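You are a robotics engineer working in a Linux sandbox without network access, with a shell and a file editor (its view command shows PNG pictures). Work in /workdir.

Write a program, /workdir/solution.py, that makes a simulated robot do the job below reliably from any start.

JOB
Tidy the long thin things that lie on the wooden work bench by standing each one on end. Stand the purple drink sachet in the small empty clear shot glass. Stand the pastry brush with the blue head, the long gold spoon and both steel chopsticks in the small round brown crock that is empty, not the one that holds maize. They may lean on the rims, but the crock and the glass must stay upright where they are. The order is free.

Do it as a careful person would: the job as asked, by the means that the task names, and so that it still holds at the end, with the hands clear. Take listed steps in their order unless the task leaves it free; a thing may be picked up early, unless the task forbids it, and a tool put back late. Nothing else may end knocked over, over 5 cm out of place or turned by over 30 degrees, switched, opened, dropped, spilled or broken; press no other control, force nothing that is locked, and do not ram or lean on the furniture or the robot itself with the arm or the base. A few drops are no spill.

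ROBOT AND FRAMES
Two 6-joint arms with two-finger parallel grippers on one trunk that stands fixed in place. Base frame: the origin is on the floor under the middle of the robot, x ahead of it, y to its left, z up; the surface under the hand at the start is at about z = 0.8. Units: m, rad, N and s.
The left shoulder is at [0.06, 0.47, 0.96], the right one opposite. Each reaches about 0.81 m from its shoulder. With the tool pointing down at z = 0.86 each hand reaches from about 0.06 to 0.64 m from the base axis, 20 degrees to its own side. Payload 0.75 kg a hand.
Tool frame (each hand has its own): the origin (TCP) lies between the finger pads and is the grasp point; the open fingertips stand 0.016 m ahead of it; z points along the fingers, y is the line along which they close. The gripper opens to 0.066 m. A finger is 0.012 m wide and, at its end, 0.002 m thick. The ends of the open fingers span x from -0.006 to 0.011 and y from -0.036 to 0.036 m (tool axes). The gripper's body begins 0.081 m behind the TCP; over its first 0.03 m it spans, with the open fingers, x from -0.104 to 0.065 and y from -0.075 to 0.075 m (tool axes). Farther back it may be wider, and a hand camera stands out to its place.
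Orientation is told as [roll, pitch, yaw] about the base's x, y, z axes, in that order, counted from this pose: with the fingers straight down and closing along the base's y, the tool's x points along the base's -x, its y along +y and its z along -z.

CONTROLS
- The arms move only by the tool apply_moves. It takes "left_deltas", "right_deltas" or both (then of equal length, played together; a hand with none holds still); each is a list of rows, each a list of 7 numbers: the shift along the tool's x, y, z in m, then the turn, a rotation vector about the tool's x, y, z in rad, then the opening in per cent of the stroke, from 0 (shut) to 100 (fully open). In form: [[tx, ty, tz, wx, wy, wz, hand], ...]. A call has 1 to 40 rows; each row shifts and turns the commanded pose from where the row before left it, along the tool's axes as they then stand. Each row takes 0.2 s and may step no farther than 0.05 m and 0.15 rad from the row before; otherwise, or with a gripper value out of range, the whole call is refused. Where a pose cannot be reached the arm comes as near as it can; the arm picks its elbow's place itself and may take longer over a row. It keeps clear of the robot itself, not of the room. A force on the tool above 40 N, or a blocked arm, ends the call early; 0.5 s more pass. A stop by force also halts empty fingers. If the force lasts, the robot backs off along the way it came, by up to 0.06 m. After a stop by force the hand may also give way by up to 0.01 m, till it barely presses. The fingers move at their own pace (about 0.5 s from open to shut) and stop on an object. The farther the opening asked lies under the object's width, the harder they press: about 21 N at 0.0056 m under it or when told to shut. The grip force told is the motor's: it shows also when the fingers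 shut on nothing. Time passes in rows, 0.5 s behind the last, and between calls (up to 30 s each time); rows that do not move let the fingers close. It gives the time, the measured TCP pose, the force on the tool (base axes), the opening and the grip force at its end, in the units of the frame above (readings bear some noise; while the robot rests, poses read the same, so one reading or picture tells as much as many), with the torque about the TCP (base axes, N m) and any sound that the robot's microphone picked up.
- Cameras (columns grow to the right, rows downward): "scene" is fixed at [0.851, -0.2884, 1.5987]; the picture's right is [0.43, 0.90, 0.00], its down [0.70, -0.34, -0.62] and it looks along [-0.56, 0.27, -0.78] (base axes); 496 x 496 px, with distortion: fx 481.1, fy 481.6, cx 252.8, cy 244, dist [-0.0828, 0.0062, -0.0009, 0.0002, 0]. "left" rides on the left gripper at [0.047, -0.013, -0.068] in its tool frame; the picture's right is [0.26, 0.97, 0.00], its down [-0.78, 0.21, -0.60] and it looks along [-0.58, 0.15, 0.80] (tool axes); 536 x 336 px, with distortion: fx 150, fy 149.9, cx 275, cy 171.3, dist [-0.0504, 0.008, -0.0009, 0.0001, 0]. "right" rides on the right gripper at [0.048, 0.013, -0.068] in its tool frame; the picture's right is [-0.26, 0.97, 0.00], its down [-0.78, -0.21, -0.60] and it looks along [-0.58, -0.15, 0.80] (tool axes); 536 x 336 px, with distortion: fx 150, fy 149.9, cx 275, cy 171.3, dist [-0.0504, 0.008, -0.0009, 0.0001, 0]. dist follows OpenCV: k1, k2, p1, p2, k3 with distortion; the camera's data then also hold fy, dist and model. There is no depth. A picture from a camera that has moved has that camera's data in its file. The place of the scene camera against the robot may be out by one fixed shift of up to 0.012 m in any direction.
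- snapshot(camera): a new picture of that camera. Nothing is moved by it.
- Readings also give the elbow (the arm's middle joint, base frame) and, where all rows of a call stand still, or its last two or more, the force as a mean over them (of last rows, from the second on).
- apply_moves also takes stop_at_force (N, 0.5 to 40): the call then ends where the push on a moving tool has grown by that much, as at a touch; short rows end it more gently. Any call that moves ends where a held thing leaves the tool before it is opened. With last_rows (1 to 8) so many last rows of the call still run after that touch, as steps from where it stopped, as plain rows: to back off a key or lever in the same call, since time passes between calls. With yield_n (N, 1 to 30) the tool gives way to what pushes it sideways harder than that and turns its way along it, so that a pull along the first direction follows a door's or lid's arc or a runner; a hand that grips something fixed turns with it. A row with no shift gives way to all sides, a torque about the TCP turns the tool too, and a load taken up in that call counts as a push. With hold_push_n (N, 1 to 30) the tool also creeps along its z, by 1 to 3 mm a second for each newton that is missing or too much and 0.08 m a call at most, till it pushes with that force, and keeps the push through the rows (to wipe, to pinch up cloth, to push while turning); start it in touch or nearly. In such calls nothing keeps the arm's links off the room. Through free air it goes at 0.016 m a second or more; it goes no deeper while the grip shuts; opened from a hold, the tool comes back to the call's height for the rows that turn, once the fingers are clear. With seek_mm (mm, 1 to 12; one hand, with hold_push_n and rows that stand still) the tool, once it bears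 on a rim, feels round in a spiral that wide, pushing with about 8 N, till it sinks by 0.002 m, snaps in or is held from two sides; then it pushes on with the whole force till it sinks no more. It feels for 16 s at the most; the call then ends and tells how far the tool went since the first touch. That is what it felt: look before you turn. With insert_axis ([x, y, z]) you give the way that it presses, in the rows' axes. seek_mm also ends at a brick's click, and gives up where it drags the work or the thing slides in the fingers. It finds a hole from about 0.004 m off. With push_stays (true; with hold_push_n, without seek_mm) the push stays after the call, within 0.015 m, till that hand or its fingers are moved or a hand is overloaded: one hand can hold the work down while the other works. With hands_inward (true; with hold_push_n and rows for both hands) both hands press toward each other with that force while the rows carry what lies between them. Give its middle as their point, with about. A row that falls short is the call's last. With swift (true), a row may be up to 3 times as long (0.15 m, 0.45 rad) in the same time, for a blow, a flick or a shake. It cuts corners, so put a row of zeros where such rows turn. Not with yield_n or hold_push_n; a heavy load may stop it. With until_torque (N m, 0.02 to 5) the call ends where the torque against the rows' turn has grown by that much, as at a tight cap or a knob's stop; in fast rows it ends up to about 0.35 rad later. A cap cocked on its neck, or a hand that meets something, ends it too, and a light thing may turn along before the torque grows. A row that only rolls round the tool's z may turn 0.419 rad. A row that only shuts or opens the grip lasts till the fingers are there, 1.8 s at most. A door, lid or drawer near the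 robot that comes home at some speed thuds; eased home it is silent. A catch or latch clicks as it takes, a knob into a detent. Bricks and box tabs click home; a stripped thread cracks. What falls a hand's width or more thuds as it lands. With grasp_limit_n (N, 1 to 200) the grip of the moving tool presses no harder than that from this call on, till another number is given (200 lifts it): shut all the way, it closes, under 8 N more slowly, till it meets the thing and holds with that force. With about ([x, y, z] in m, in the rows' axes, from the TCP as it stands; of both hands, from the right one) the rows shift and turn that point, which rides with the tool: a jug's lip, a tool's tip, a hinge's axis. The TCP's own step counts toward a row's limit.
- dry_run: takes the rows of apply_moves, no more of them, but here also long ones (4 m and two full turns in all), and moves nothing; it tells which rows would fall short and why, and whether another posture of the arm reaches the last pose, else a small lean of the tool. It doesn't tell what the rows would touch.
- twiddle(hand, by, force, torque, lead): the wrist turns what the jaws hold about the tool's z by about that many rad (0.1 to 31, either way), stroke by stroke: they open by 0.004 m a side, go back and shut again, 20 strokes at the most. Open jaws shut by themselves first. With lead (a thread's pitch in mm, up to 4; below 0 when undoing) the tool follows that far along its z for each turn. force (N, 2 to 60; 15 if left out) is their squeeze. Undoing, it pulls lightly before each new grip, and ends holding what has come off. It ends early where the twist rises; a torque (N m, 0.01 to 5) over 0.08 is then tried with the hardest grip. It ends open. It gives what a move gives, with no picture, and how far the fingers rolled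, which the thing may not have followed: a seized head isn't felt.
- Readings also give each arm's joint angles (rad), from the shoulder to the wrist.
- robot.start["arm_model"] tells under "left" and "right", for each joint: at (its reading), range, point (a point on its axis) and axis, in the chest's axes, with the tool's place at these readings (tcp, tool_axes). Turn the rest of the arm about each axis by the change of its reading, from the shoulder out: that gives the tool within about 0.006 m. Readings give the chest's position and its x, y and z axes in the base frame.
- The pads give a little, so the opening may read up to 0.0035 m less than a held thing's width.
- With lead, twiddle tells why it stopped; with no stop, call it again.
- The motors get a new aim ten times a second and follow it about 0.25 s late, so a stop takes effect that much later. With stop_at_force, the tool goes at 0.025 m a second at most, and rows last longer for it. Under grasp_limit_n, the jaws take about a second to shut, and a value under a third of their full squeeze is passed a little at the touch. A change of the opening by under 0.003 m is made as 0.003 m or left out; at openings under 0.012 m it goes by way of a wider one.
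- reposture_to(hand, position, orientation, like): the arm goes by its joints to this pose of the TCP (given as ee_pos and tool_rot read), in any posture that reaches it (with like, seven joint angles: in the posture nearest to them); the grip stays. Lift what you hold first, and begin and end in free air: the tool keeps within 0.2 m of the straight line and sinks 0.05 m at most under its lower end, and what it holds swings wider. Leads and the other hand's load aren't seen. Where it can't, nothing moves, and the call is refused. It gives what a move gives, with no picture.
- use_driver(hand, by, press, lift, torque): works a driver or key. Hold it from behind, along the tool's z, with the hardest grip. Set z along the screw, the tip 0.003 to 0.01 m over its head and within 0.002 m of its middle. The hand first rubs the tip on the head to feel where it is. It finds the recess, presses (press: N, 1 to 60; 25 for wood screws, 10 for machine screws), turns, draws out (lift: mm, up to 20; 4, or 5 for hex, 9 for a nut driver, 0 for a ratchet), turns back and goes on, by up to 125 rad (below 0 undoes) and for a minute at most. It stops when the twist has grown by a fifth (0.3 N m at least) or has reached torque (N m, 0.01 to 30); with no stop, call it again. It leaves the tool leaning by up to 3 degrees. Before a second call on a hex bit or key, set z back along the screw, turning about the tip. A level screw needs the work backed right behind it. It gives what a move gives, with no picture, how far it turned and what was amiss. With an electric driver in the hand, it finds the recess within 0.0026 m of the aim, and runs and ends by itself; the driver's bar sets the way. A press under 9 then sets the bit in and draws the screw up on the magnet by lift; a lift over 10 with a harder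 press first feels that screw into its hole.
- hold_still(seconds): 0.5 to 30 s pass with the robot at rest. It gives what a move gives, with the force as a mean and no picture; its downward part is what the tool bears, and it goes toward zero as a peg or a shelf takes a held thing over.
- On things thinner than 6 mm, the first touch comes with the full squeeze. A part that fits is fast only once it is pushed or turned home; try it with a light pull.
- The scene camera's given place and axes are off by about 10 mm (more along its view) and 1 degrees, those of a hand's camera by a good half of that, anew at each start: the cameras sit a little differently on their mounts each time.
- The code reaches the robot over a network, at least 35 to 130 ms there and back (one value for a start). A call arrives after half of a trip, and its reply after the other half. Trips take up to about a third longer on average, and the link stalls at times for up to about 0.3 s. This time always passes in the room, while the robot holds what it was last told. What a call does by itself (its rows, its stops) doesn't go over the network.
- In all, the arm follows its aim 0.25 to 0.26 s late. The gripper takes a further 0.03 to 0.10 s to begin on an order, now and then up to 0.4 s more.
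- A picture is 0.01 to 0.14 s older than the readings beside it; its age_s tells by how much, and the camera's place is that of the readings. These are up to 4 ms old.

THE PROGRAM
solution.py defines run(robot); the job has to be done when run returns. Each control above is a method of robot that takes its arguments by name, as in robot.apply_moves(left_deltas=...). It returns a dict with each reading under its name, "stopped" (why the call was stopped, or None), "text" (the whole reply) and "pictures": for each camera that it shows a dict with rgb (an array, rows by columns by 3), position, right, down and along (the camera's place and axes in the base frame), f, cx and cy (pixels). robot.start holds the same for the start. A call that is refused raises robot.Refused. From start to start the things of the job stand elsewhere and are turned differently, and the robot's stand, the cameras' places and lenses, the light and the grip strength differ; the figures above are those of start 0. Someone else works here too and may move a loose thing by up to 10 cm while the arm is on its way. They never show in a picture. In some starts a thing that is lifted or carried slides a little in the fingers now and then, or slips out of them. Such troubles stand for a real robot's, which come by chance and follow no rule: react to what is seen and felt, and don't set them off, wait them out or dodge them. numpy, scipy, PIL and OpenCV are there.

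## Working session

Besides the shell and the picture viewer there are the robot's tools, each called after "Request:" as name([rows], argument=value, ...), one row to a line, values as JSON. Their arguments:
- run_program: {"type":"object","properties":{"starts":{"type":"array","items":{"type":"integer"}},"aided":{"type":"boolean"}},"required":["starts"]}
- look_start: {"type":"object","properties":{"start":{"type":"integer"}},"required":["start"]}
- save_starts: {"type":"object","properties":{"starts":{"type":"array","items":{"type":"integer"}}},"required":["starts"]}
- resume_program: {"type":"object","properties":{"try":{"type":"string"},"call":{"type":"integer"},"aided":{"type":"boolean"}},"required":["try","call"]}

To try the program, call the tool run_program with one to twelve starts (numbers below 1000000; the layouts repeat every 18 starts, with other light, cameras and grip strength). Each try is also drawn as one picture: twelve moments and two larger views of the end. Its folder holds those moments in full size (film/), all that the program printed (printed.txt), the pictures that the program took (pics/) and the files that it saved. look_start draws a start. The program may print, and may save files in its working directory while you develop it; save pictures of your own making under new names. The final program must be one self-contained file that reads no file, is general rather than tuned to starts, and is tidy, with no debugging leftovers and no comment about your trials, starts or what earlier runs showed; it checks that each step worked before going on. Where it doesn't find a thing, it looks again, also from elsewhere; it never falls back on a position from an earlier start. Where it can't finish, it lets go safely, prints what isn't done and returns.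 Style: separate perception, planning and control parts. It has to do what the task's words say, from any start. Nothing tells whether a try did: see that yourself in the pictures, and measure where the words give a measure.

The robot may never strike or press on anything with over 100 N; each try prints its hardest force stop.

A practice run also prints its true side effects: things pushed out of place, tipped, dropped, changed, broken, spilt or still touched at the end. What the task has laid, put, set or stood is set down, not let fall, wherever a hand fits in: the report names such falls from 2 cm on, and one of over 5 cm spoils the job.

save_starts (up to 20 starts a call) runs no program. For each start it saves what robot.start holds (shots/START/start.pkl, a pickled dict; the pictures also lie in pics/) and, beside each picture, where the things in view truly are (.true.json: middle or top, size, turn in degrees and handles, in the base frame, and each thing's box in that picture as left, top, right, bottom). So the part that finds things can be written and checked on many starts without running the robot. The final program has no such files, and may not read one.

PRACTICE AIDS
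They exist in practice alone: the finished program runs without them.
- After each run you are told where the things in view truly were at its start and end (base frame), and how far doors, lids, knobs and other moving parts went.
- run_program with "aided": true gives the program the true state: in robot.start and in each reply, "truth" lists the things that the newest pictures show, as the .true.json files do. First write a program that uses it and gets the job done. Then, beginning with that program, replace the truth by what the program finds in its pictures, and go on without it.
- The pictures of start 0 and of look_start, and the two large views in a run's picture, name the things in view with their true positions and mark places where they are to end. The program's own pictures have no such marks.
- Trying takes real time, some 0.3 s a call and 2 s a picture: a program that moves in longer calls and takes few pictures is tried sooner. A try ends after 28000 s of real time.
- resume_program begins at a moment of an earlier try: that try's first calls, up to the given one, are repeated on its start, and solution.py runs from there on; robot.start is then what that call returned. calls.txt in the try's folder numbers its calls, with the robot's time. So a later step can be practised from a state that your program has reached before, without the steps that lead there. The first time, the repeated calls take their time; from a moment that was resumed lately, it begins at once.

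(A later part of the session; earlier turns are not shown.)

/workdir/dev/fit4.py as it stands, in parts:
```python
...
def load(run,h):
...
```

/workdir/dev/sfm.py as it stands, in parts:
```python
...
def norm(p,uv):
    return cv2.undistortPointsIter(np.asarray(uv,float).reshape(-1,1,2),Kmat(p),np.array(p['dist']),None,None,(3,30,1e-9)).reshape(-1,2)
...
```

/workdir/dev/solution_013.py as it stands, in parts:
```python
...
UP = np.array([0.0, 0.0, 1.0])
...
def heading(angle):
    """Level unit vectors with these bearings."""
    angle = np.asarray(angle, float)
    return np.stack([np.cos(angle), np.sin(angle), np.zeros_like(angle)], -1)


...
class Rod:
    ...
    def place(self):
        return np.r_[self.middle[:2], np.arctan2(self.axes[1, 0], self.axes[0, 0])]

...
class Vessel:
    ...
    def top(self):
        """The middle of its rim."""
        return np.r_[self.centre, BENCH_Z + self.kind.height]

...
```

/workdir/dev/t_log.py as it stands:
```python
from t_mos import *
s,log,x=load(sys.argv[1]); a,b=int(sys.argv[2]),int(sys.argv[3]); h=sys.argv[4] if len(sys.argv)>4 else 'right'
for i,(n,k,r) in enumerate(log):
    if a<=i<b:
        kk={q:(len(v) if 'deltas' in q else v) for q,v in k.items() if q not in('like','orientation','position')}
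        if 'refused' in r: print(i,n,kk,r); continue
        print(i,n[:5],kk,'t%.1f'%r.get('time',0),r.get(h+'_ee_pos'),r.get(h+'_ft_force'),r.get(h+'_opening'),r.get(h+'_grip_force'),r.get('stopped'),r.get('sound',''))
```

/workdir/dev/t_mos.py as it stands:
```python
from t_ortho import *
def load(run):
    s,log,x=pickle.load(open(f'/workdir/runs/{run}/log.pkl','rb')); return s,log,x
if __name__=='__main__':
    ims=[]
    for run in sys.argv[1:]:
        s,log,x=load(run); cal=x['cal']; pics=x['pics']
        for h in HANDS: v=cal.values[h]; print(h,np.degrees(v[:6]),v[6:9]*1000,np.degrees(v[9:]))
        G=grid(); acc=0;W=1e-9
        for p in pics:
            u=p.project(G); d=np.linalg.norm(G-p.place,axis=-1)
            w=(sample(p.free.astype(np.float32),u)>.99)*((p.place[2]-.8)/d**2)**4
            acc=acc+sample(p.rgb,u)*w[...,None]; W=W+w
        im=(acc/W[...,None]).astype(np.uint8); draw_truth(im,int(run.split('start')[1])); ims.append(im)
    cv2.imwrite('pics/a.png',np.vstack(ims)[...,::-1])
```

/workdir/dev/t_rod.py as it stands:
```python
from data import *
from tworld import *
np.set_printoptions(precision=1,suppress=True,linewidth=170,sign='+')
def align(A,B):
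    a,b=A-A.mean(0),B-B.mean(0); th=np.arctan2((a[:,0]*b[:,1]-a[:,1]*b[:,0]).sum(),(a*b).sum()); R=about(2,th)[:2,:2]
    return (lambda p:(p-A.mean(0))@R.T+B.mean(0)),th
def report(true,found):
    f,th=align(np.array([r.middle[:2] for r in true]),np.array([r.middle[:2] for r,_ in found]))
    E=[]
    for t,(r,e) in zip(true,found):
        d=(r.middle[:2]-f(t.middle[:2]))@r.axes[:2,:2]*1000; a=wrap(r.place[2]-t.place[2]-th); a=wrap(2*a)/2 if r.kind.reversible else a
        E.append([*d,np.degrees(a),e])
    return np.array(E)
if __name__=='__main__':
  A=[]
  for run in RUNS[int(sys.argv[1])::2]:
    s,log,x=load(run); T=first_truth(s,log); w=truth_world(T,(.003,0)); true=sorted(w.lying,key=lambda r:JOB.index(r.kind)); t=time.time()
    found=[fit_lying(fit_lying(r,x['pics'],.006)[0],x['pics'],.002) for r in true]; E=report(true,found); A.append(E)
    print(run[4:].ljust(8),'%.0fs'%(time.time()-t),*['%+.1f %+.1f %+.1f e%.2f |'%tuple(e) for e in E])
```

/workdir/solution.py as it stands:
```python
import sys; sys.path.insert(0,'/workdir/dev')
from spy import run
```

```bash
cd /workdir; cp dev/solution_013.py solution.py; cd dev; cat > t_cr.py <<'E'
"""True poses of the rods in the crock at each picture that shows a change; and the fits."""
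from t_held import *
np.set_printoptions(precision=3,suppress=True,linewidth=170)
s,log,x=load(sys.argv[1]); a=int(sys.argv[2])
c=np.array([t for _,_,r in log for t in r.get('truth') or [] if t['name']=='small crock'][0]['centre'][:2])
L={'pastry brush':.206,'long spoon':.211,'steel chopstick':.224}
def axis(t):
    h=heading(np.radians(t['yaw'])); el=np.radians(t['tilt']); m=np.array(t['centre'])
    A=[sg*h*abs(np.cos(el))+UP*abs(np.sin(el)) for sg in(1,-1)]
    return max(A,key=lambda a:a[:2]@(m[:2]-c))
def d(m,A,l):
    f=m-A*l/2; top=m+A*l/2
    return 'lean%2.0f b%4.0f foot(%3.0f,%3.0f,%3.0f) top(%4.0f,%4.0f)'%(np.degrees(np.arccos(A[2])),np.degrees(np.arctan2(A[1],A[0])),*(1000*(f[:2]-c)),1000*(f[2]-.8),*(1000*(top[:2]-c)))
evs={}
for e in x['ev']: evs.setdefault(e[1],[]).append(e)
seen=[]
for i,(n,k,r) in enumerate(log):
    for e in evs.get(i,[]) if i>=a else []:
        if e[0]=='plan': print(i,'PLAN',e[4].kind.name[-5:],e[3].hand,d(e[4].middle,e[4].axes[:,0],e[4].kind.length))
        if e[0]=='standing': print(i,'  final plan',d(e[4].middle,e[4].axes[:,0],e[4].kind.length),'FIT',d(e[3][0].middle,e[3][0].axes[:,0],e[4].kind.length),'cam',(e[6][0].place[:2]-c))
    for t in r.get('truth') or []:
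        m=np.array(t.get('centre',[0,0,0]))
        if t['name'] in L and m[2]>.85 and np.linalg.norm(m[:2]-c)<.08 and not any(q==t['name'] and np.linalg.norm(m-p)<.004 for q,p in seen):
            seen.append((t['name'],m))
            if i>=a: print(i,'    true',t['name'][-5:],d(m,axis(t),L[t['name']]))
E
python t_cr.py 017_start293 100; python t_log.py 017_start293 215 232 right; echo; python t_cr.py 017_start294 120;  python t_log.py 017_start294 229 238 left
```

```text
114 PLAN brush right lean 9 b-105 foot(  1,-11,  8) top(  -8, -43)
125     true brush lean10 b-108 foot( -5,-11,129) top( -17, -45)
127     true brush lean10 b-106 foot( -7,-10, 80) top( -17, -44)
129     true brush lean10 b-106 foot( -5,-11, 22) top( -15, -45)
130     true brush lean10 b-106 foot( -5,-11,  9) top( -15, -45)
133     true brush lean13 b-105 foot( -4,-10,  7) top( -16, -54)
136   final plan lean 9 b-105 foot(  1,-11,  8) top(  -8, -43) FIT lean12 b-109 foot(  1,-10,  8) top( -12, -50) cam [-0.163 +0.075]
158 PLAN spoon left lean12 b  90 foot(  4, 14,  8) top(   4,  58)
169     true spoon lean11 b  90 foot( -3, 13,123) top(  -3,  53)
174     true spoon lean13 b  90 foot( -1,  9, 78) top(  -1,  57)
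175     true spoon lean13 b  88 foot( -2,  9, 20) top(  -0,  57)
176     true spoon lean13 b  88 foot( -2,  9,  7) top(  -0,  57)
179     true spoon lean15 b  82 foot(  0,  9,  5) top(   8,  63)
182   final plan lean12 b  90 foot(  4, 14,  8) top(   4,  58) FIT lean13 b  92 foot(  4, 15,  8) top(   3,  63) cam [-0.166 -0.023]
182 PLAN stick left lean 4 b 165 foot(-20,  9,  7) top( -37,  13)
195     true stick lean 5 b 160 foot(-25,  5,128) top( -43,  11)
197     true stick lean 5 b 161 foot(-24,  7, 80) top( -42,  13)
198     true stick lean 5 b 161 foot(-24,  5, 22) top( -42,  11)
199     true stick lean 5 b 162 foot(-24,  5, 10) top( -42,  11)
202     true stick lean35 b 172 foot( 30, -5,  5) top( -98,  13)
205   final plan lean 4 b 165 foot(-20,  9,  7) top( -37,  13) FIT lean40 b 154 foot( 38,-21,  7) top( -92,  42) cam [-0.119 -0.169]
205 PLAN stick right lean 4 b-150 foot(-18,-11,  7) top( -33, -20)
219     true stick lean 5 b-138 foot(-27, -7,128) top( -41, -21)
223     true stick lean 5 b-143 foot(-23,-10, 79) top( -39, -22)
224     true brush lean27 b  67 foot(  2,-19,  7) top(  38,  67)
224     true spoon lean15 b  85 foot(  7,  9,  6) top(  11,  63)
224     true stick lean16 b-138 foot( -2, 18, 57) top( -48, -24)
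224     true stick lean15 b 138 foot( 11, 15, -5) top( -33,  53)
225     true stick lean19 b-141 foot( 10, 23, 31) top( -46, -23)
226     true brush lean27 b  62 foot(  1,-20,  8) top(  45,  62)
228     true brush lean24 b  61 foot(  2,-20,  9) top(  42,  54)
228     true spoon lean11 b 152 foot(  7, 22, -2) top( -29,  40)
228     true stick lean18 b-144 foot( 12, 16, 19) top( -44, -24)
228     true stick lean21 b 143 foot( 14,  7, -5) top( -50,  55)
231     true stick lean16 b-137 foot( -9,  7, -7) top( -55, -35)
234   final plan lean 4 b-150 foot(-18,-11,  7) top( -33, -20) FIT lean42 b-174 foot( 46, -7,  7) top(-102, -22) cam [-0.034 +0.19 ]
215 apply {'right_deltas': 3, 'grasp_limit_n': 20.0} t437.8 [0.4162, -0.1845, 0.8191] [-2.3, -1.4, -0.2] 0.0045 20.9 None 
216 snaps {'camera': 'left'} t0.0 None None None None None 
217 apply {'right_deltas': 6} t439.6 [0.4165, -0.185, 0.8597] [-2.1, -1.4, -9.5] 0.0045 20.1 None 
218 apply {'right_deltas': 40} t448.8 [0.4509, -0.0423, 1.0026] [-7.0, -16.2, -0.7] 0.0045 20.4 None 
219 apply {'right_deltas': 18} t452.9 [0.4548, 0.1091, 1.1273] [-13.2, -23.0, -0.8] 0.0045 21.1 None 
220 apply {'right_deltas': 2} t453.9 [0.4562, 0.1101, 1.1255] [-12.3, -22.9, -1.1] 0.0045 20.1 None 
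221 apply {'right_deltas': 2} t454.9 [0.4571, 0.1101, 1.1243] [10.6, 25.1, -3.8] 0.0045 20.4 None 
222 snaps {'camera': 'left'} t0.0 None None None None None 
223 apply {'right_deltas': 6} t456.8 [0.4577, 0.1085, 1.0796] [2.8, 5.9, 6.3] 0.0045 20.3 None 
224 apply {'right_deltas': 7} t458.8 [0.4517, 0.1103, 1.0475] [-9.8, -15.6, 13.5] 0.0048 18.9 None 
225 apply {'right_deltas': 4} t460.2 [0.4545, 0.1114, 1.0186] [-0.6, 3.6, 4.5] 0.0048 19.4 None 
226 apply {'right_deltas': 2} t461.1 [0.4555, 0.1111, 1.0168] [-0.7, 3.2, -2.4] 0.0048 18.6 None 
227 apply {'right_deltas': 2} t462.1 [0.4563, 0.1098, 1.0172] [-1.4, -2.0, -4.2] 0.0048 19.1 None 
228 apply {'right_deltas': 4} t463.4 [0.4565, 0.1099, 1.0087] [-10.8, -19.5, 6.2] 0.0048 18.3 None 
229 apply {'right_deltas': 1} t464.2 [0.4561, 0.1101, 1.0085] [4.3, 8.5, -2.4] 0.0048 18.1 None 
230 snaps {'camera': 'left'} t0.0 None None None None None 
231 apply {'right_deltas': 3} t465.7 [0.4559, 0.1106, 1.0086] [7.1, 14.6, -3.9] 0.0177 0.0 None 

126 PLAN brush right lean 9 b   0 foot(  5,  2,  9) top(  38,   2)
137     true brush lean 9 b  -7 foot( 12,  1,126) top(  44,  -3)
141     true brush lean 9 b  -6 foot( 11,  1, 77) top(  43,  -3)
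142     true brush lean 9 b  -5 foot(  9,  2, 19) top(  41,  -0)
143     true brush lean 9 b  -5 foot(  9,  1,  7) top(  41,  -1)
146     true brush lean16 b  23 foot(  5,  1,  7) top(  57,  23)
149   final plan lean 9 b   0 foot(  5,  2,  9) top(  38,   2) FIT lean16 b  13 foot(  5,  3,  9) top(  62,  16) cam [-0.071 +0.167]
170 PLAN spoon left lean12 b 150 foot(-15,  6,  8) top( -53,  28)
181     true spoon lean12 b 147 foot(-13,  7,125) top( -49,  31)
184     true spoon lean13 b 147 foot( -9,  2,124) top( -49,  28)
186     true spoon lean13 b 148 foot( -7,  3, 78) top( -47,  29)
187     true spoon lean13 b 147 foot(-10,  2, 20) top( -50,  28)
188     true spoon lean13 b 147 foot( -9,  1,  9) top( -49,  27)
191     true spoon lean17 b 141 foot( -6,  1,  5) top( -54,  39)
194   final plan lean12 b 150 foot(-15,  6,  8) top( -53,  28) FIT lean16 b 157 foot( -8,  8,  8) top( -63,  31) cam [-0.045 -0.159]
194 PLAN stick right lean 4 b -90 foot( -4,-25,  7) top(  -4, -43)
206     true stick lean 4 b -88 foot( -0,-29,123) top(   0, -45)
208     true stick lean 4 b -84 foot( -3,-28, 74) top(  -1, -44)
209     true stick lean 4 b -78 foot( -2,-29, 16) top(   2, -45)
210     true stick lean 5 b -83 foot( -1,-26,  6) top(   1, -46)
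213     true stick lean 6 b -60 foot( -1,-28,  5) top(  11, -48)
216   final plan lean 4 b -90 foot( -4,-25,  7) top(  -4, -43) FIT lean 5 b -92 foot( -5,-22,  7) top(  -6, -43) cam [-0.184 -0.004]
216 PLAN stick left lean 4 b  60 foot(  7, 24,  7) top(  16,  39)
227     true stick lean 5 b  65 foot( 13, 19,123) top(  21,  37)
228     true stick lean 4 b  53 foot( 11, 22,119) top(  21,  34)
230     true stick lean 5 b  57 foot( 10, 19, 73) top(  20,  35)
231     true stick lean 5 b  62 foot( 11, 20, 64) top(  21,  38)
232     true stick lean 7 b  55 foot( 12, 20, 64) top(  28,  42)
234     true stick lean 5 b  54 foot( 10, 20,149) top(  22,  36)
259 PLAN stick left lean 4 b 120 foot(-18, 24,  7) top( -27,  39)
269     true stick lean 5 b 116 foot(-16, 21,123) top( -24,  39)
273     true stick lean 5 b 114 foot(-16, 21, 77) top( -24,  39)
274     true stick lean 4 b 113 foot(-17, 24, 73) top( -23,  38)
275     true stick lean 4 b 116 foot(-17, 23, 20) top( -23,  37)
276     true stick lean 4 b 113 foot(-17, 23, 16) top( -23,  37)
277     true stick lean 5 b 111 foot(-16, 21,  6) top( -22,  39)
283   final plan lean 4 b 120 foot(-18, 24,  7) top( -27,  39) FIT lean 5 b 121 foot(-18, 24,  7) top( -27,  40) cam [-0.136 -0.095]
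229 snaps {'camera': 'right'} t0.0 None None None None None 
230 apply {'left_deltas': 6} t486.9 [0.4345, -0.0257, 1.0237] [4.5, -2.5, 6.6] 0.0046 21.3 None 
231 apply {'left_deltas': 7} t488.9 [0.435, -0.0257, 0.9874] [5.7, -4.7, 13.6] 0.0048 21.0 None 
232 apply {'left_deltas': 4} t490.2 [0.4382, -0.0233, 0.9827] [-2.5, 2.0, 11.8] 0.0048 20.8 None 
233 apply {'left_deltas': 3} t491.4 [0.4382, -0.0233, 0.9824] [-2.3, 1.6, 12.3] 0.0046 21.0 None 
234 apply {'left_deltas': 11} t494.1 [0.4349, -0.0268, 1.0694] [-1.4, 0.7, -9.2] 0.0046 21.3 None 
235 apply {'left_deltas': 3} t495.3 [0.4349, -0.0268, 1.0694] [-0.3, 1.6, -9.5] 0.0046 20.6 None 
236 apply {'right_deltas': 17} t499.6 [0.435, -0.0268, 1.0695] [-0.5, 1.3, -8.5] 0.0046 21.0 None 
237 apply {'left_deltas': 34} t508.3 [0.4511, 0.0965, 0.8537] [4.6, -4.1, 6.0] 0.0046 20.9 None 
```

View /workdir/runs/017_start293/film.png

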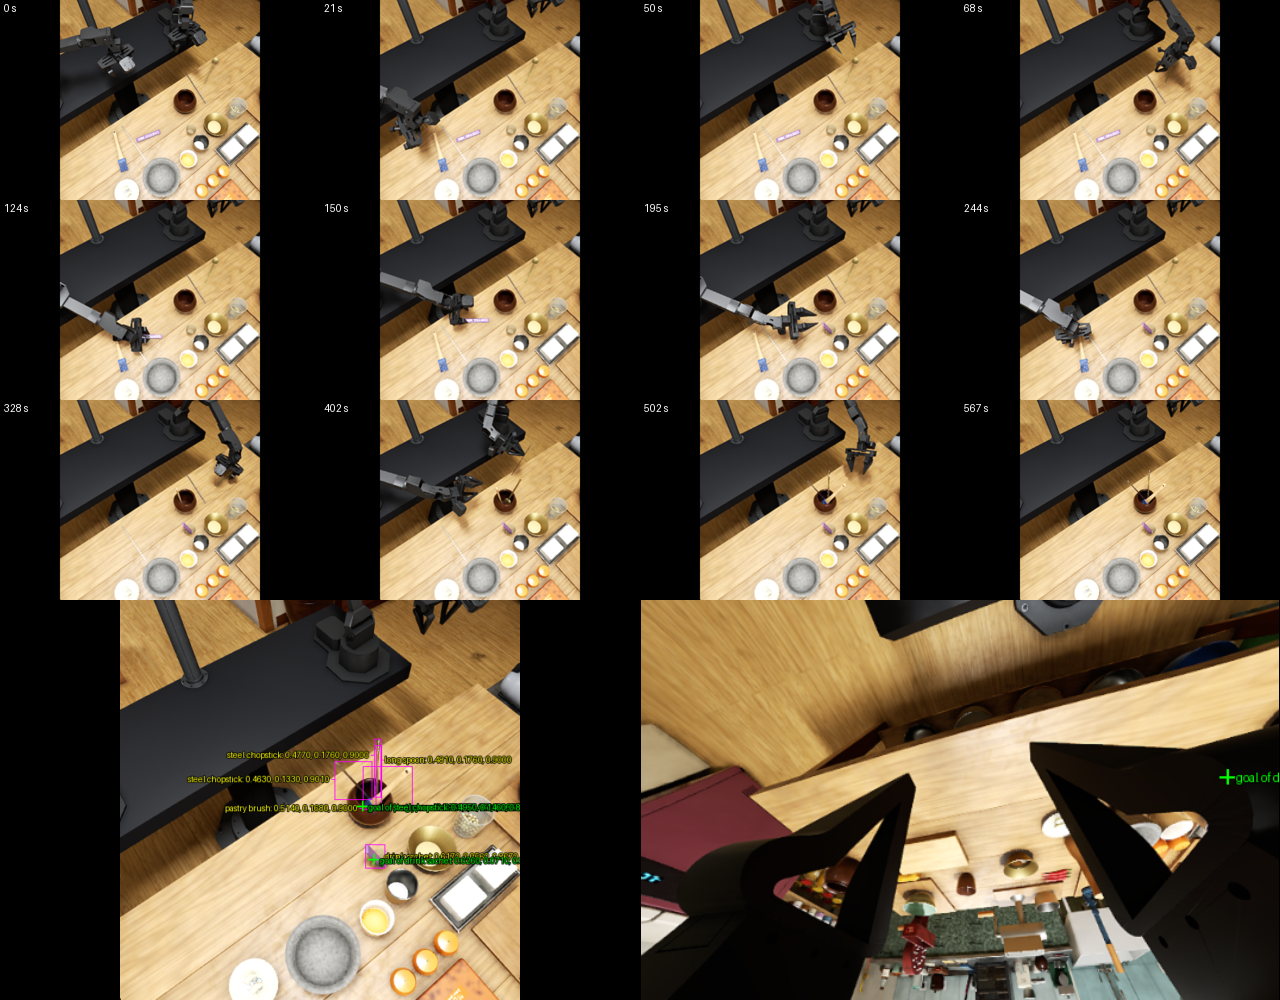

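```bash
cd /workdir; ls; ls src dev | head -100; wc -l src/*.py dev/main.py solution.py; cat dev/opts.json; cat dev/build.sh; cat dev/stub.py
```

```text
dev
pics
runs
shots
solution.py
src
start0
dev:
__pycache__
bad.pkl
base.py
build.sh
chk.py
data.py
fit1.py
fit2.py
fit3.py
fit4.py
main.py
mont.py
opts.json
rec.py
sfm.py
solution_013.py
spy.py
stub.py
sub.py
t_all.py
t_cal.py
t_clu.py
t_col.py
t_cr.py
t_df.py
t_dist.py
t_ease.py
t_ev.py
t_fing.py
t_fing2.py
t_force.py
t_gl.py
t_gl2.py
t_gl3.py
t_held.py
t_held2.py
t_hv.py
t_lag.py
t_log.py
t_mc.py
t_mc2.py
t_mc3.py
t_mc4.py
t_mc5.py
t_mcd.py
t_mos.py
t_mos2.py
t_new.py
t_nw.py
t_ortho.py
t_plan.py
t_rel.py
t_rod.py
t_rod2.py
t_rod3.py
t_route.py
t_shape.py
t_st.py
t_st2.py
t_st3.py
t_strip.py
t_survey.py
t_tr.py
t_track.py
t_ves.py
t_ves2.py
t_ves3.py
t_ves4.py
tools_truth.py
tworld.py
unused.py
worlds.pkl

src:
p0_head.py
p1_kin.py
p2_cam.py
p3_world.py
p4_see.py
p5_plan.py
p6_ctl.py
p7_job.py
    27 src/p0_head.py
   125 src/p1_kin.py
   225 src/p2_cam.py
   210 src/p3_world.py
   327 src/p4_see.py
   376 src/p5_plan.py
   252 src/p6_ctl.py
   408 src/p7_job.py
  1950 dev/main.py
  1830 solution.py
  5730 total
{"shift":1}
#!/bin/bash
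cd /workdir; cat src/p*.py > dev/main.py
import sys; sys.path.insert(0,'/workdir/dev')
from spy import run
```

```bash
cd /workdir; cat src/p0_head.py src/p1_kin.py src/p3_world.py
```

```text
"""Stand the long thin things on the bench on end: the sachet in the shot glass, the rest in the empty crock.

The file has four parts: kinematics, perception, planning and control.
"""
import itertools
from collections import Counter
from contextlib import suppress
from dataclasses import dataclass, field, replace
from functools import cached_property

import cv2
import numpy as np
from scipy import ndimage, spatial
from scipy.spatial.transform import Rotation

HANDS = ("right", "left")
SIDE = {"right": -1.0, "left": 1.0}
BENCH_Z = 0.8
UP = np.array([0.0, 0.0, 1.0])
TOOL_DOWN = np.diag([-1.0, 1.0, -1.0])
STROKE = 0.066
TIP_Z = 0.016
TIP_X = (-0.001, 0.0086)
FINGER_WIDTH = 0.012
FINGER_FLARE = 0.2
FINGER_THICKENING = 0.41


# ----------------------------------------------------------------------------------------------------------------
# Kinematics
# ----------------------------------------------------------------------------------------------------------------

def unit(v):
    v = np.asarray(v, float)
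    return v / np.linalg.norm(v, axis=-1, keepdims=True)


def heading(angle):
    """Level unit vectors with these bearings."""
    angle = np.asarray(angle, float)
    return np.stack([np.cos(angle), np.sin(angle), np.zeros_like(angle)], -1)


def turn(vector):
    """Rotation matrices of rotation vectors."""
    return Rotation.from_rotvec(vector).as_matrix()


def turn_vector(matrix):
    return Rotation.from_matrix(matrix).as_rotvec()


def about(axis, angle):
    """Rotation matrices about the x (0), y (1) or z (2) axis."""
    angle = np.asarray(angle, float)
    i, j = (axis + 1) % 3, (axis + 2) % 3
    matrix = np.zeros(angle.shape + (3, 3))
    matrix[..., axis, axis] = 1.0
    matrix[..., i, i] = matrix[..., j, j] = np.cos(angle)
    matrix[..., j, i] = np.sin(angle)
    matrix[..., i, j] = -np.sin(angle)
    return matrix


def apply(matrices, vectors):
    return np.einsum("...ij,...j->...i", matrices, vectors)


def level_grid(xs, ys, z):
    return np.stack(np.meshgrid(xs, ys, [z], indexing="ij"), -1)[:, :, 0]


def search(score, starts, spread, rounds=6, count=150):
    """The best few parameter sets and their scores, by a random search that narrows from round to round."""
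    best, random = np.atleast_2d(starts), np.random.default_rng(0)
    for step in range(rounds):
        trials = best[random.integers(len(best), size=count)]
        trials = np.concatenate([best, trials + 0.6 ** step * np.asarray(spread) * random.normal(size=trials.shape)])
        scores = score(trials)
        order = np.argsort(-scores)[:6]
        best = trials[order]
    return best, scores[order]


class ArmModel:
    """Closed-form kinematics of one arm, for any batch of postures.

    A posture holds six angles: waist bearing, upper arm dip, elbow bend, forearm roll, wrist pitch, wrist roll.
    """

    JOINTS = [0, 1, 3, 4, 5, 6]
    WRIST_TO_TOOL = np.array([[0.0, 0.0, 1.0], [0.0, 1.0, 0.0], [-1.0, 0.0, 0.0]])

    def __init__(self, model, chest_place, chest_axes):
        points = np.array(model["point"])[self.JOINTS] @ chest_axes + chest_place
        axes = np.array(model["axis"])[self.JOINTS] @ chest_axes
        tcp = np.array(model["tcp"]) @ chest_axes + chest_place
        tool = (np.array(model["tool_axes"]) @ chest_axes).T
        self.shoulder, elbow, wrist = points[1], points[2], points[4]
        self.upper = np.linalg.norm(elbow - self.shoulder)
        self.fore = np.linalg.norm(wrist - elbow)
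        self.hand = np.linalg.norm(tcp - wrist)
        readings = np.array(model["at"])[self.JOINTS]
        posture = self.solve(tcp, tool, np.sign(readings[4]))
        self.sign = np.sign((self.joint_axes(posture)[1] * axes).sum(1))
        self.zero = posture - self.sign * readings
        self.limits = np.sort(self.zero[:, None] + self.sign[:, None] * np.array(model["range"])[self.JOINTS], 1)

    def posture(self, readings):
        return self.zero + self.sign * np.array(readings)[self.JOINTS]

    def readings(self, posture):
        return np.insert(self.sign * (posture - self.zero), 2, 0.0)

    def frames(self, q):
        """Elbow, wrist and TCP places, and the axes of the forearm and of the tool."""
        waist = about(2, q[..., 0])
        forearm = waist @ about(1, q[..., 1] + q[..., 2])
        elbow = self.shoulder + self.upper * (waist @ about(1, q[..., 1]))[..., 0]
        wrist = elbow + self.fore * forearm[..., 0]
        tool = forearm @ about(0, q[..., 3]) @ about(1, q[..., 4]) @ about(0, q[..., 5]) @ self.WRIST_TO_TOOL
        return elbow, wrist, wrist + self.hand * tool[..., 2], forearm, tool

    def pose(self, q):
        _, _, tcp, _, tool = self.frames(q)
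        return tcp, tool

    def joint_axes(self, q):
        """A point on each joint's axis, and the axis."""
        elbow, wrist, _, forearm, tool = self.frames(q)
        shoulder = np.broadcast_to(self.shoulder, wrist.shape)
        pitch = (forearm @ about(0, q[..., 3]))[..., 1]
        waist = np.broadcast_to(UP, wrist.shape)
        axes = [waist, forearm[..., 1], forearm[..., 1], forearm[..., 0], pitch, tool[..., 2]]
        return np.stack([shoulder, shoulder, elbow, wrist, wrist, wrist], -2), np.stack(axes, -2)

    def solve(self, tcp, tool, branch=1.0):
        """Elbow-up postures for tool poses, with the wrist pitch of the branch's sign. NaN where out of reach."""
        reach = tcp - self.hand * tool[..., 2] - self.shoulder
        length = np.linalg.norm(reach, axis=-1)
        bearing = np.arctan2(reach[..., 1], reach[..., 0])
        cosine = (length ** 2 - self.upper ** 2 - self.fore ** 2) / (2 * self.upper * self.fore)
        bend = np.arccos(np.where(np.abs(cosine) <= 1.0, cosine, np.nan))
        dip = -np.arcsin(reach[..., 2] / length)
        dip = dip - np.arctan2(self.fore * np.sin(bend), self.upper + self.fore * np.cos(bend))
        forearm = about(2, bearing) @ about(1, dip + bend)
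        m = np.swapaxes(forearm, -1, -2) @ tool @ self.WRIST_TO_TOOL.T
        pitch = branch * np.arccos(np.clip(m[..., 0, 0], -1.0, 1.0))
        fore_roll = np.arctan2(branch * m[..., 1, 0], -branch * m[..., 2, 0])
        wrist_roll = np.arctan2(branch * m[..., 0, 1], branch * m[..., 0, 2])
        return np.stack([bearing, dip, bend, fore_roll, pitch, wrist_roll], -1)



# ----------------------------------------------------------------------------------------------------------------
# The things of the job, and what is known about where they are
# ----------------------------------------------------------------------------------------------------------------

@dataclass(frozen=True)
class VesselKind:
    """A round vessel: its radii at some heights over the bench, and how the tones step at its outline and mouth."""
    name: str
    heights: tuple
    outer: tuple
    inner: tuple
    floor: float
    mouth: tuple
    shade: tuple
    mouth_shade: tuple
    clear: bool

    @property
    def height(self):
        return self.heights[-1]


CROCK = VesselKind("crock", heights=(0.0, 0.02, 0.04, 0.06, 0.075, 0.09, 0.101),
                   outer=(0.036, 0.053, 0.059, 0.057, 0.053, 0.045, 0.044),
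                   inner=(0.028, 0.045, 0.052, 0.05, 0.046, 0.036, 0.037), floor=0.005, mouth=(0.037, 0.094),
                   shade=(1.0, -2.0, 0.0), mouth_shade=(1.5, 0.5, -1.0), clear=False)
GLASS = VesselKind("shot glass", heights=(0.0, 0.057), outer=(0.019, 0.0235), inner=(0.014, 0.0205), floor=0.008,
                   mouth=(0.023, 0.057), shade=(10.0, 0.0, 4.0), mouth_shade=(10.0, 0.0, 4.0), clear=True)


@dataclass(frozen=True)
class Kind:
    """A long thing. Stations are measured from its foot, the end that it is to stand on.

    Each part has the station where it ends and a tint: weights under which its tones exceed the bench's by one or more.
    It is stood with the given lean; a steel tip skids on the floor unless it stands all but upright.
    """
    name: str
    stations: tuple
    half_widths: tuple
    thickness: float
    parts: tuple
    grips: tuple
    squeeze: float
    home: VesselKind
    lean: float
    reversible: bool

    @property
    def length(self):
        return self.stations[-1]

    @property
    def marks(self):
        """The stations at which its outline is looked for."""
        return np.linspace(0.002, self.length - 0.002, round(self.length / 0.004))

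    def split(self, stations):
        """For each part: which of these stations it holds, and its tint."""
        starts = [0.0] + [end for end, _ in self.parts]
        return [((stations >= start) & (stations < end), tint) for start, (end, tint) in zip(starts, self.parts)]

    def half_width(self, station):
        return np.interp(station, self.stations, self.half_widths)

    def cloud(self):
        """Middles of balls as wide as its thickness that fill it (along, across, out of its face)."""
        radius = self.thickness / 2
        points = []
        for station in np.linspace(radius, self.length - radius, round(self.length / 0.006)):
            side = max(self.half_width(station) - radius, 0.0)
            points += [(station, across, 0.0) for across in np.linspace(-side, side, 1 + int(side / 0.003))]
        return np.array(points)


SACHET = Kind("drink sachet", stations=(0.0, 0.125), half_widths=(0.011, 0.011), thickness=0.008,
              parts=((0.125, (0, 0, 4)),), grips=(0.09, 0.1, 0.11),
              squeeze=10.0, home=GLASS, lean=0.26, reversible=True)
BRUSH = Kind("pastry brush", stations=(0.0, 0.058, 0.059, 0.095, 0.206),
             half_widths=(0.018, 0.018, 0.0125, 0.009, 0.0085), thickness=0.011,
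             parts=((0.058, (0, 0, 2.5)), (0.206, None)), grips=(0.14, 0.155, 0.17, 0.185),
             squeeze=20.0, home=CROCK, lean=0.16, reversible=False)
SPOON = Kind("long spoon", stations=(0.0, 0.005, 0.012, 0.025, 0.038, 0.045, 0.05, 0.211),
             half_widths=(0.003, 0.012, 0.017, 0.02, 0.017, 0.012, 0.0035, 0.0035), thickness=0.005,
             parts=((0.05, None), (0.211, (0, -15, 0))), grips=(0.14, 0.155, 0.17, 0.185),
             squeeze=20.0, home=CROCK, lean=0.21, reversible=False)
CHOPSTICK = Kind("steel chopstick", stations=(0.0, 0.224), half_widths=(0.003, 0.003), thickness=0.003,
                 parts=((0.224, (0, 0, 10)),), grips=(0.14, 0.155, 0.17, 0.185, 0.2),
                 squeeze=20.0, home=CROCK, lean=0.078, reversible=True)
JOB = (SACHET, BRUSH, SPOON, CHOPSTICK, CHOPSTICK)


@dataclass(eq=False)
class Rod:
    """A long thing at a place. The columns of `axes` run along it from the foot, across it and out of its face."""
    kind: Kind
    foot: np.ndarray
    axes: np.ndarray

    @classmethod
    def lying(cls, kind, place):
        """Flat on the bench, with its middle's x and y and its bearing given. Also for a batch of these."""
        along = heading(place[..., 2])
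        middle = place * [1, 1, 0] + (BENCH_Z + kind.thickness / 2) * UP
        return cls(kind, middle - along * kind.length / 2, np.stack([along, np.cross(UP, along), 0 * along + UP], -1))

    @property
    def place(self):
        return np.r_[self.middle[:2], np.arctan2(self.axes[1, 0], self.axes[0, 0])]

    @property
    def middle(self):
        return self.at(self.kind.length / 2)

    def at(self, station):
        return self.foot + np.multiply.outer(station, self.axes[:, 0])

    def at_height(self, z):
        return self.at((z - self.foot[2]) / self.axes[2, 0])

    def shifted(self, shift):
        return Rod(self.kind, self.foot + shift, self.axes)

    def reversed(self):
        return Rod(self.kind, self.at(self.kind.length), self.axes * [-1, -1, 1])

    def placed(self, origin, axes):
        """This rod, given in a frame, in the base frame."""
        return Rod(self.kind, origin + axes @ self.foot, axes @ self.axes)

    def seen_from(self, origin, axes):
        return Rod(self.kind, (self.foot - origin) @ axes, axes.T @ self.axes)

    def cloud(self):
        return self.foot + self.kind.cloud() @ self.axes.T

    def distance(self, points):
        """About how far points are from its surface."""
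        along, across, out = np.moveaxis((points - self.foot) @ self.axes, -1, 0)
        radius = self.kind.thickness / 2
        nearest = np.clip(along, radius, self.kind.length - radius)
        beside = np.maximum(np.abs(across) - np.maximum(self.kind.half_width(nearest) - radius, 0.0), 0.0)
        return np.sqrt((along - nearest) ** 2 + beside ** 2 + out ** 2) - radius


@dataclass(eq=False)
class Vessel:
    kind: VesselKind
    centre: np.ndarray

    @property
    def top(self):
        """The middle of its rim."""
        return np.r_[self.centre, BENCH_Z + self.kind.height]

    def polar(self, points):
        return np.hypot(points[..., 0] - self.centre[0], points[..., 1] - self.centre[1]), points[..., 2] - BENCH_Z

    def distance(self, points):
        """About how far points are from it, taken as a solid."""
        radius, height = self.polar(points)
        beside = radius - np.interp(height, self.kind.heights, self.kind.outer)
        over = height - self.kind.height
        return np.hypot(np.maximum(beside, 0.0), np.maximum(over, 0.0)) + np.minimum(np.maximum(beside, over), 0.0)

    def room(self, points):
        """How far points in it or over it are from its wall."""
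        radius, height = self.polar(points)
        beside = np.interp(height, self.kind.heights, self.kind.inner) - radius
        over = height - self.kind.height
        return np.where(over > 0, np.hypot(np.maximum(beside, 0.0), over), beside)


class Clutter:
    """The other things on the bench, as a map of heights."""

    CELL = 0.006
    X = np.arange(0.24, 0.86, CELL)
    Y = np.arange(-0.72, 0.72, CELL)
    Z = np.arange(BENCH_Z + CELL / 2, 1.14, CELL)

    def __init__(self, heights):
        self.heights = heights
        free = self.Z > heights[..., None]
        self.field = ((ndimage.distance_transform_edt(free) - 0.5) * self.CELL).astype(np.float32)

    def distance(self, points):
        cells = np.rint((points - [self.X[0], self.Y[0], self.Z[0]]) / self.CELL).astype(int)
        inside = np.clip(cells, 0, np.array(self.field.shape) - 1)
        beyond = np.linalg.norm(cells - inside, axis=-1) * self.CELL
        return np.hypot(np.maximum(self.field[inside[..., 0], inside[..., 1], inside[..., 2]], 0.0), beyond)


@dataclass
class World:
    """What is known of the bench. `edge` gives the x of its front edge as a polynomial of y.

    `standing` holds the poses in which rods stand in the vessels, or may stand, and which the hands keep clear of.
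    """
    clutter: Clutter
    edge: np.ndarray = None
    vessels: dict = field(default_factory=dict)
    lying: list = field(default_factory=list)
    standing: list = field(default_factory=list)

    @property
    def things(self):
        return [*self.vessels.values(), *self.lying, *self.standing]
```

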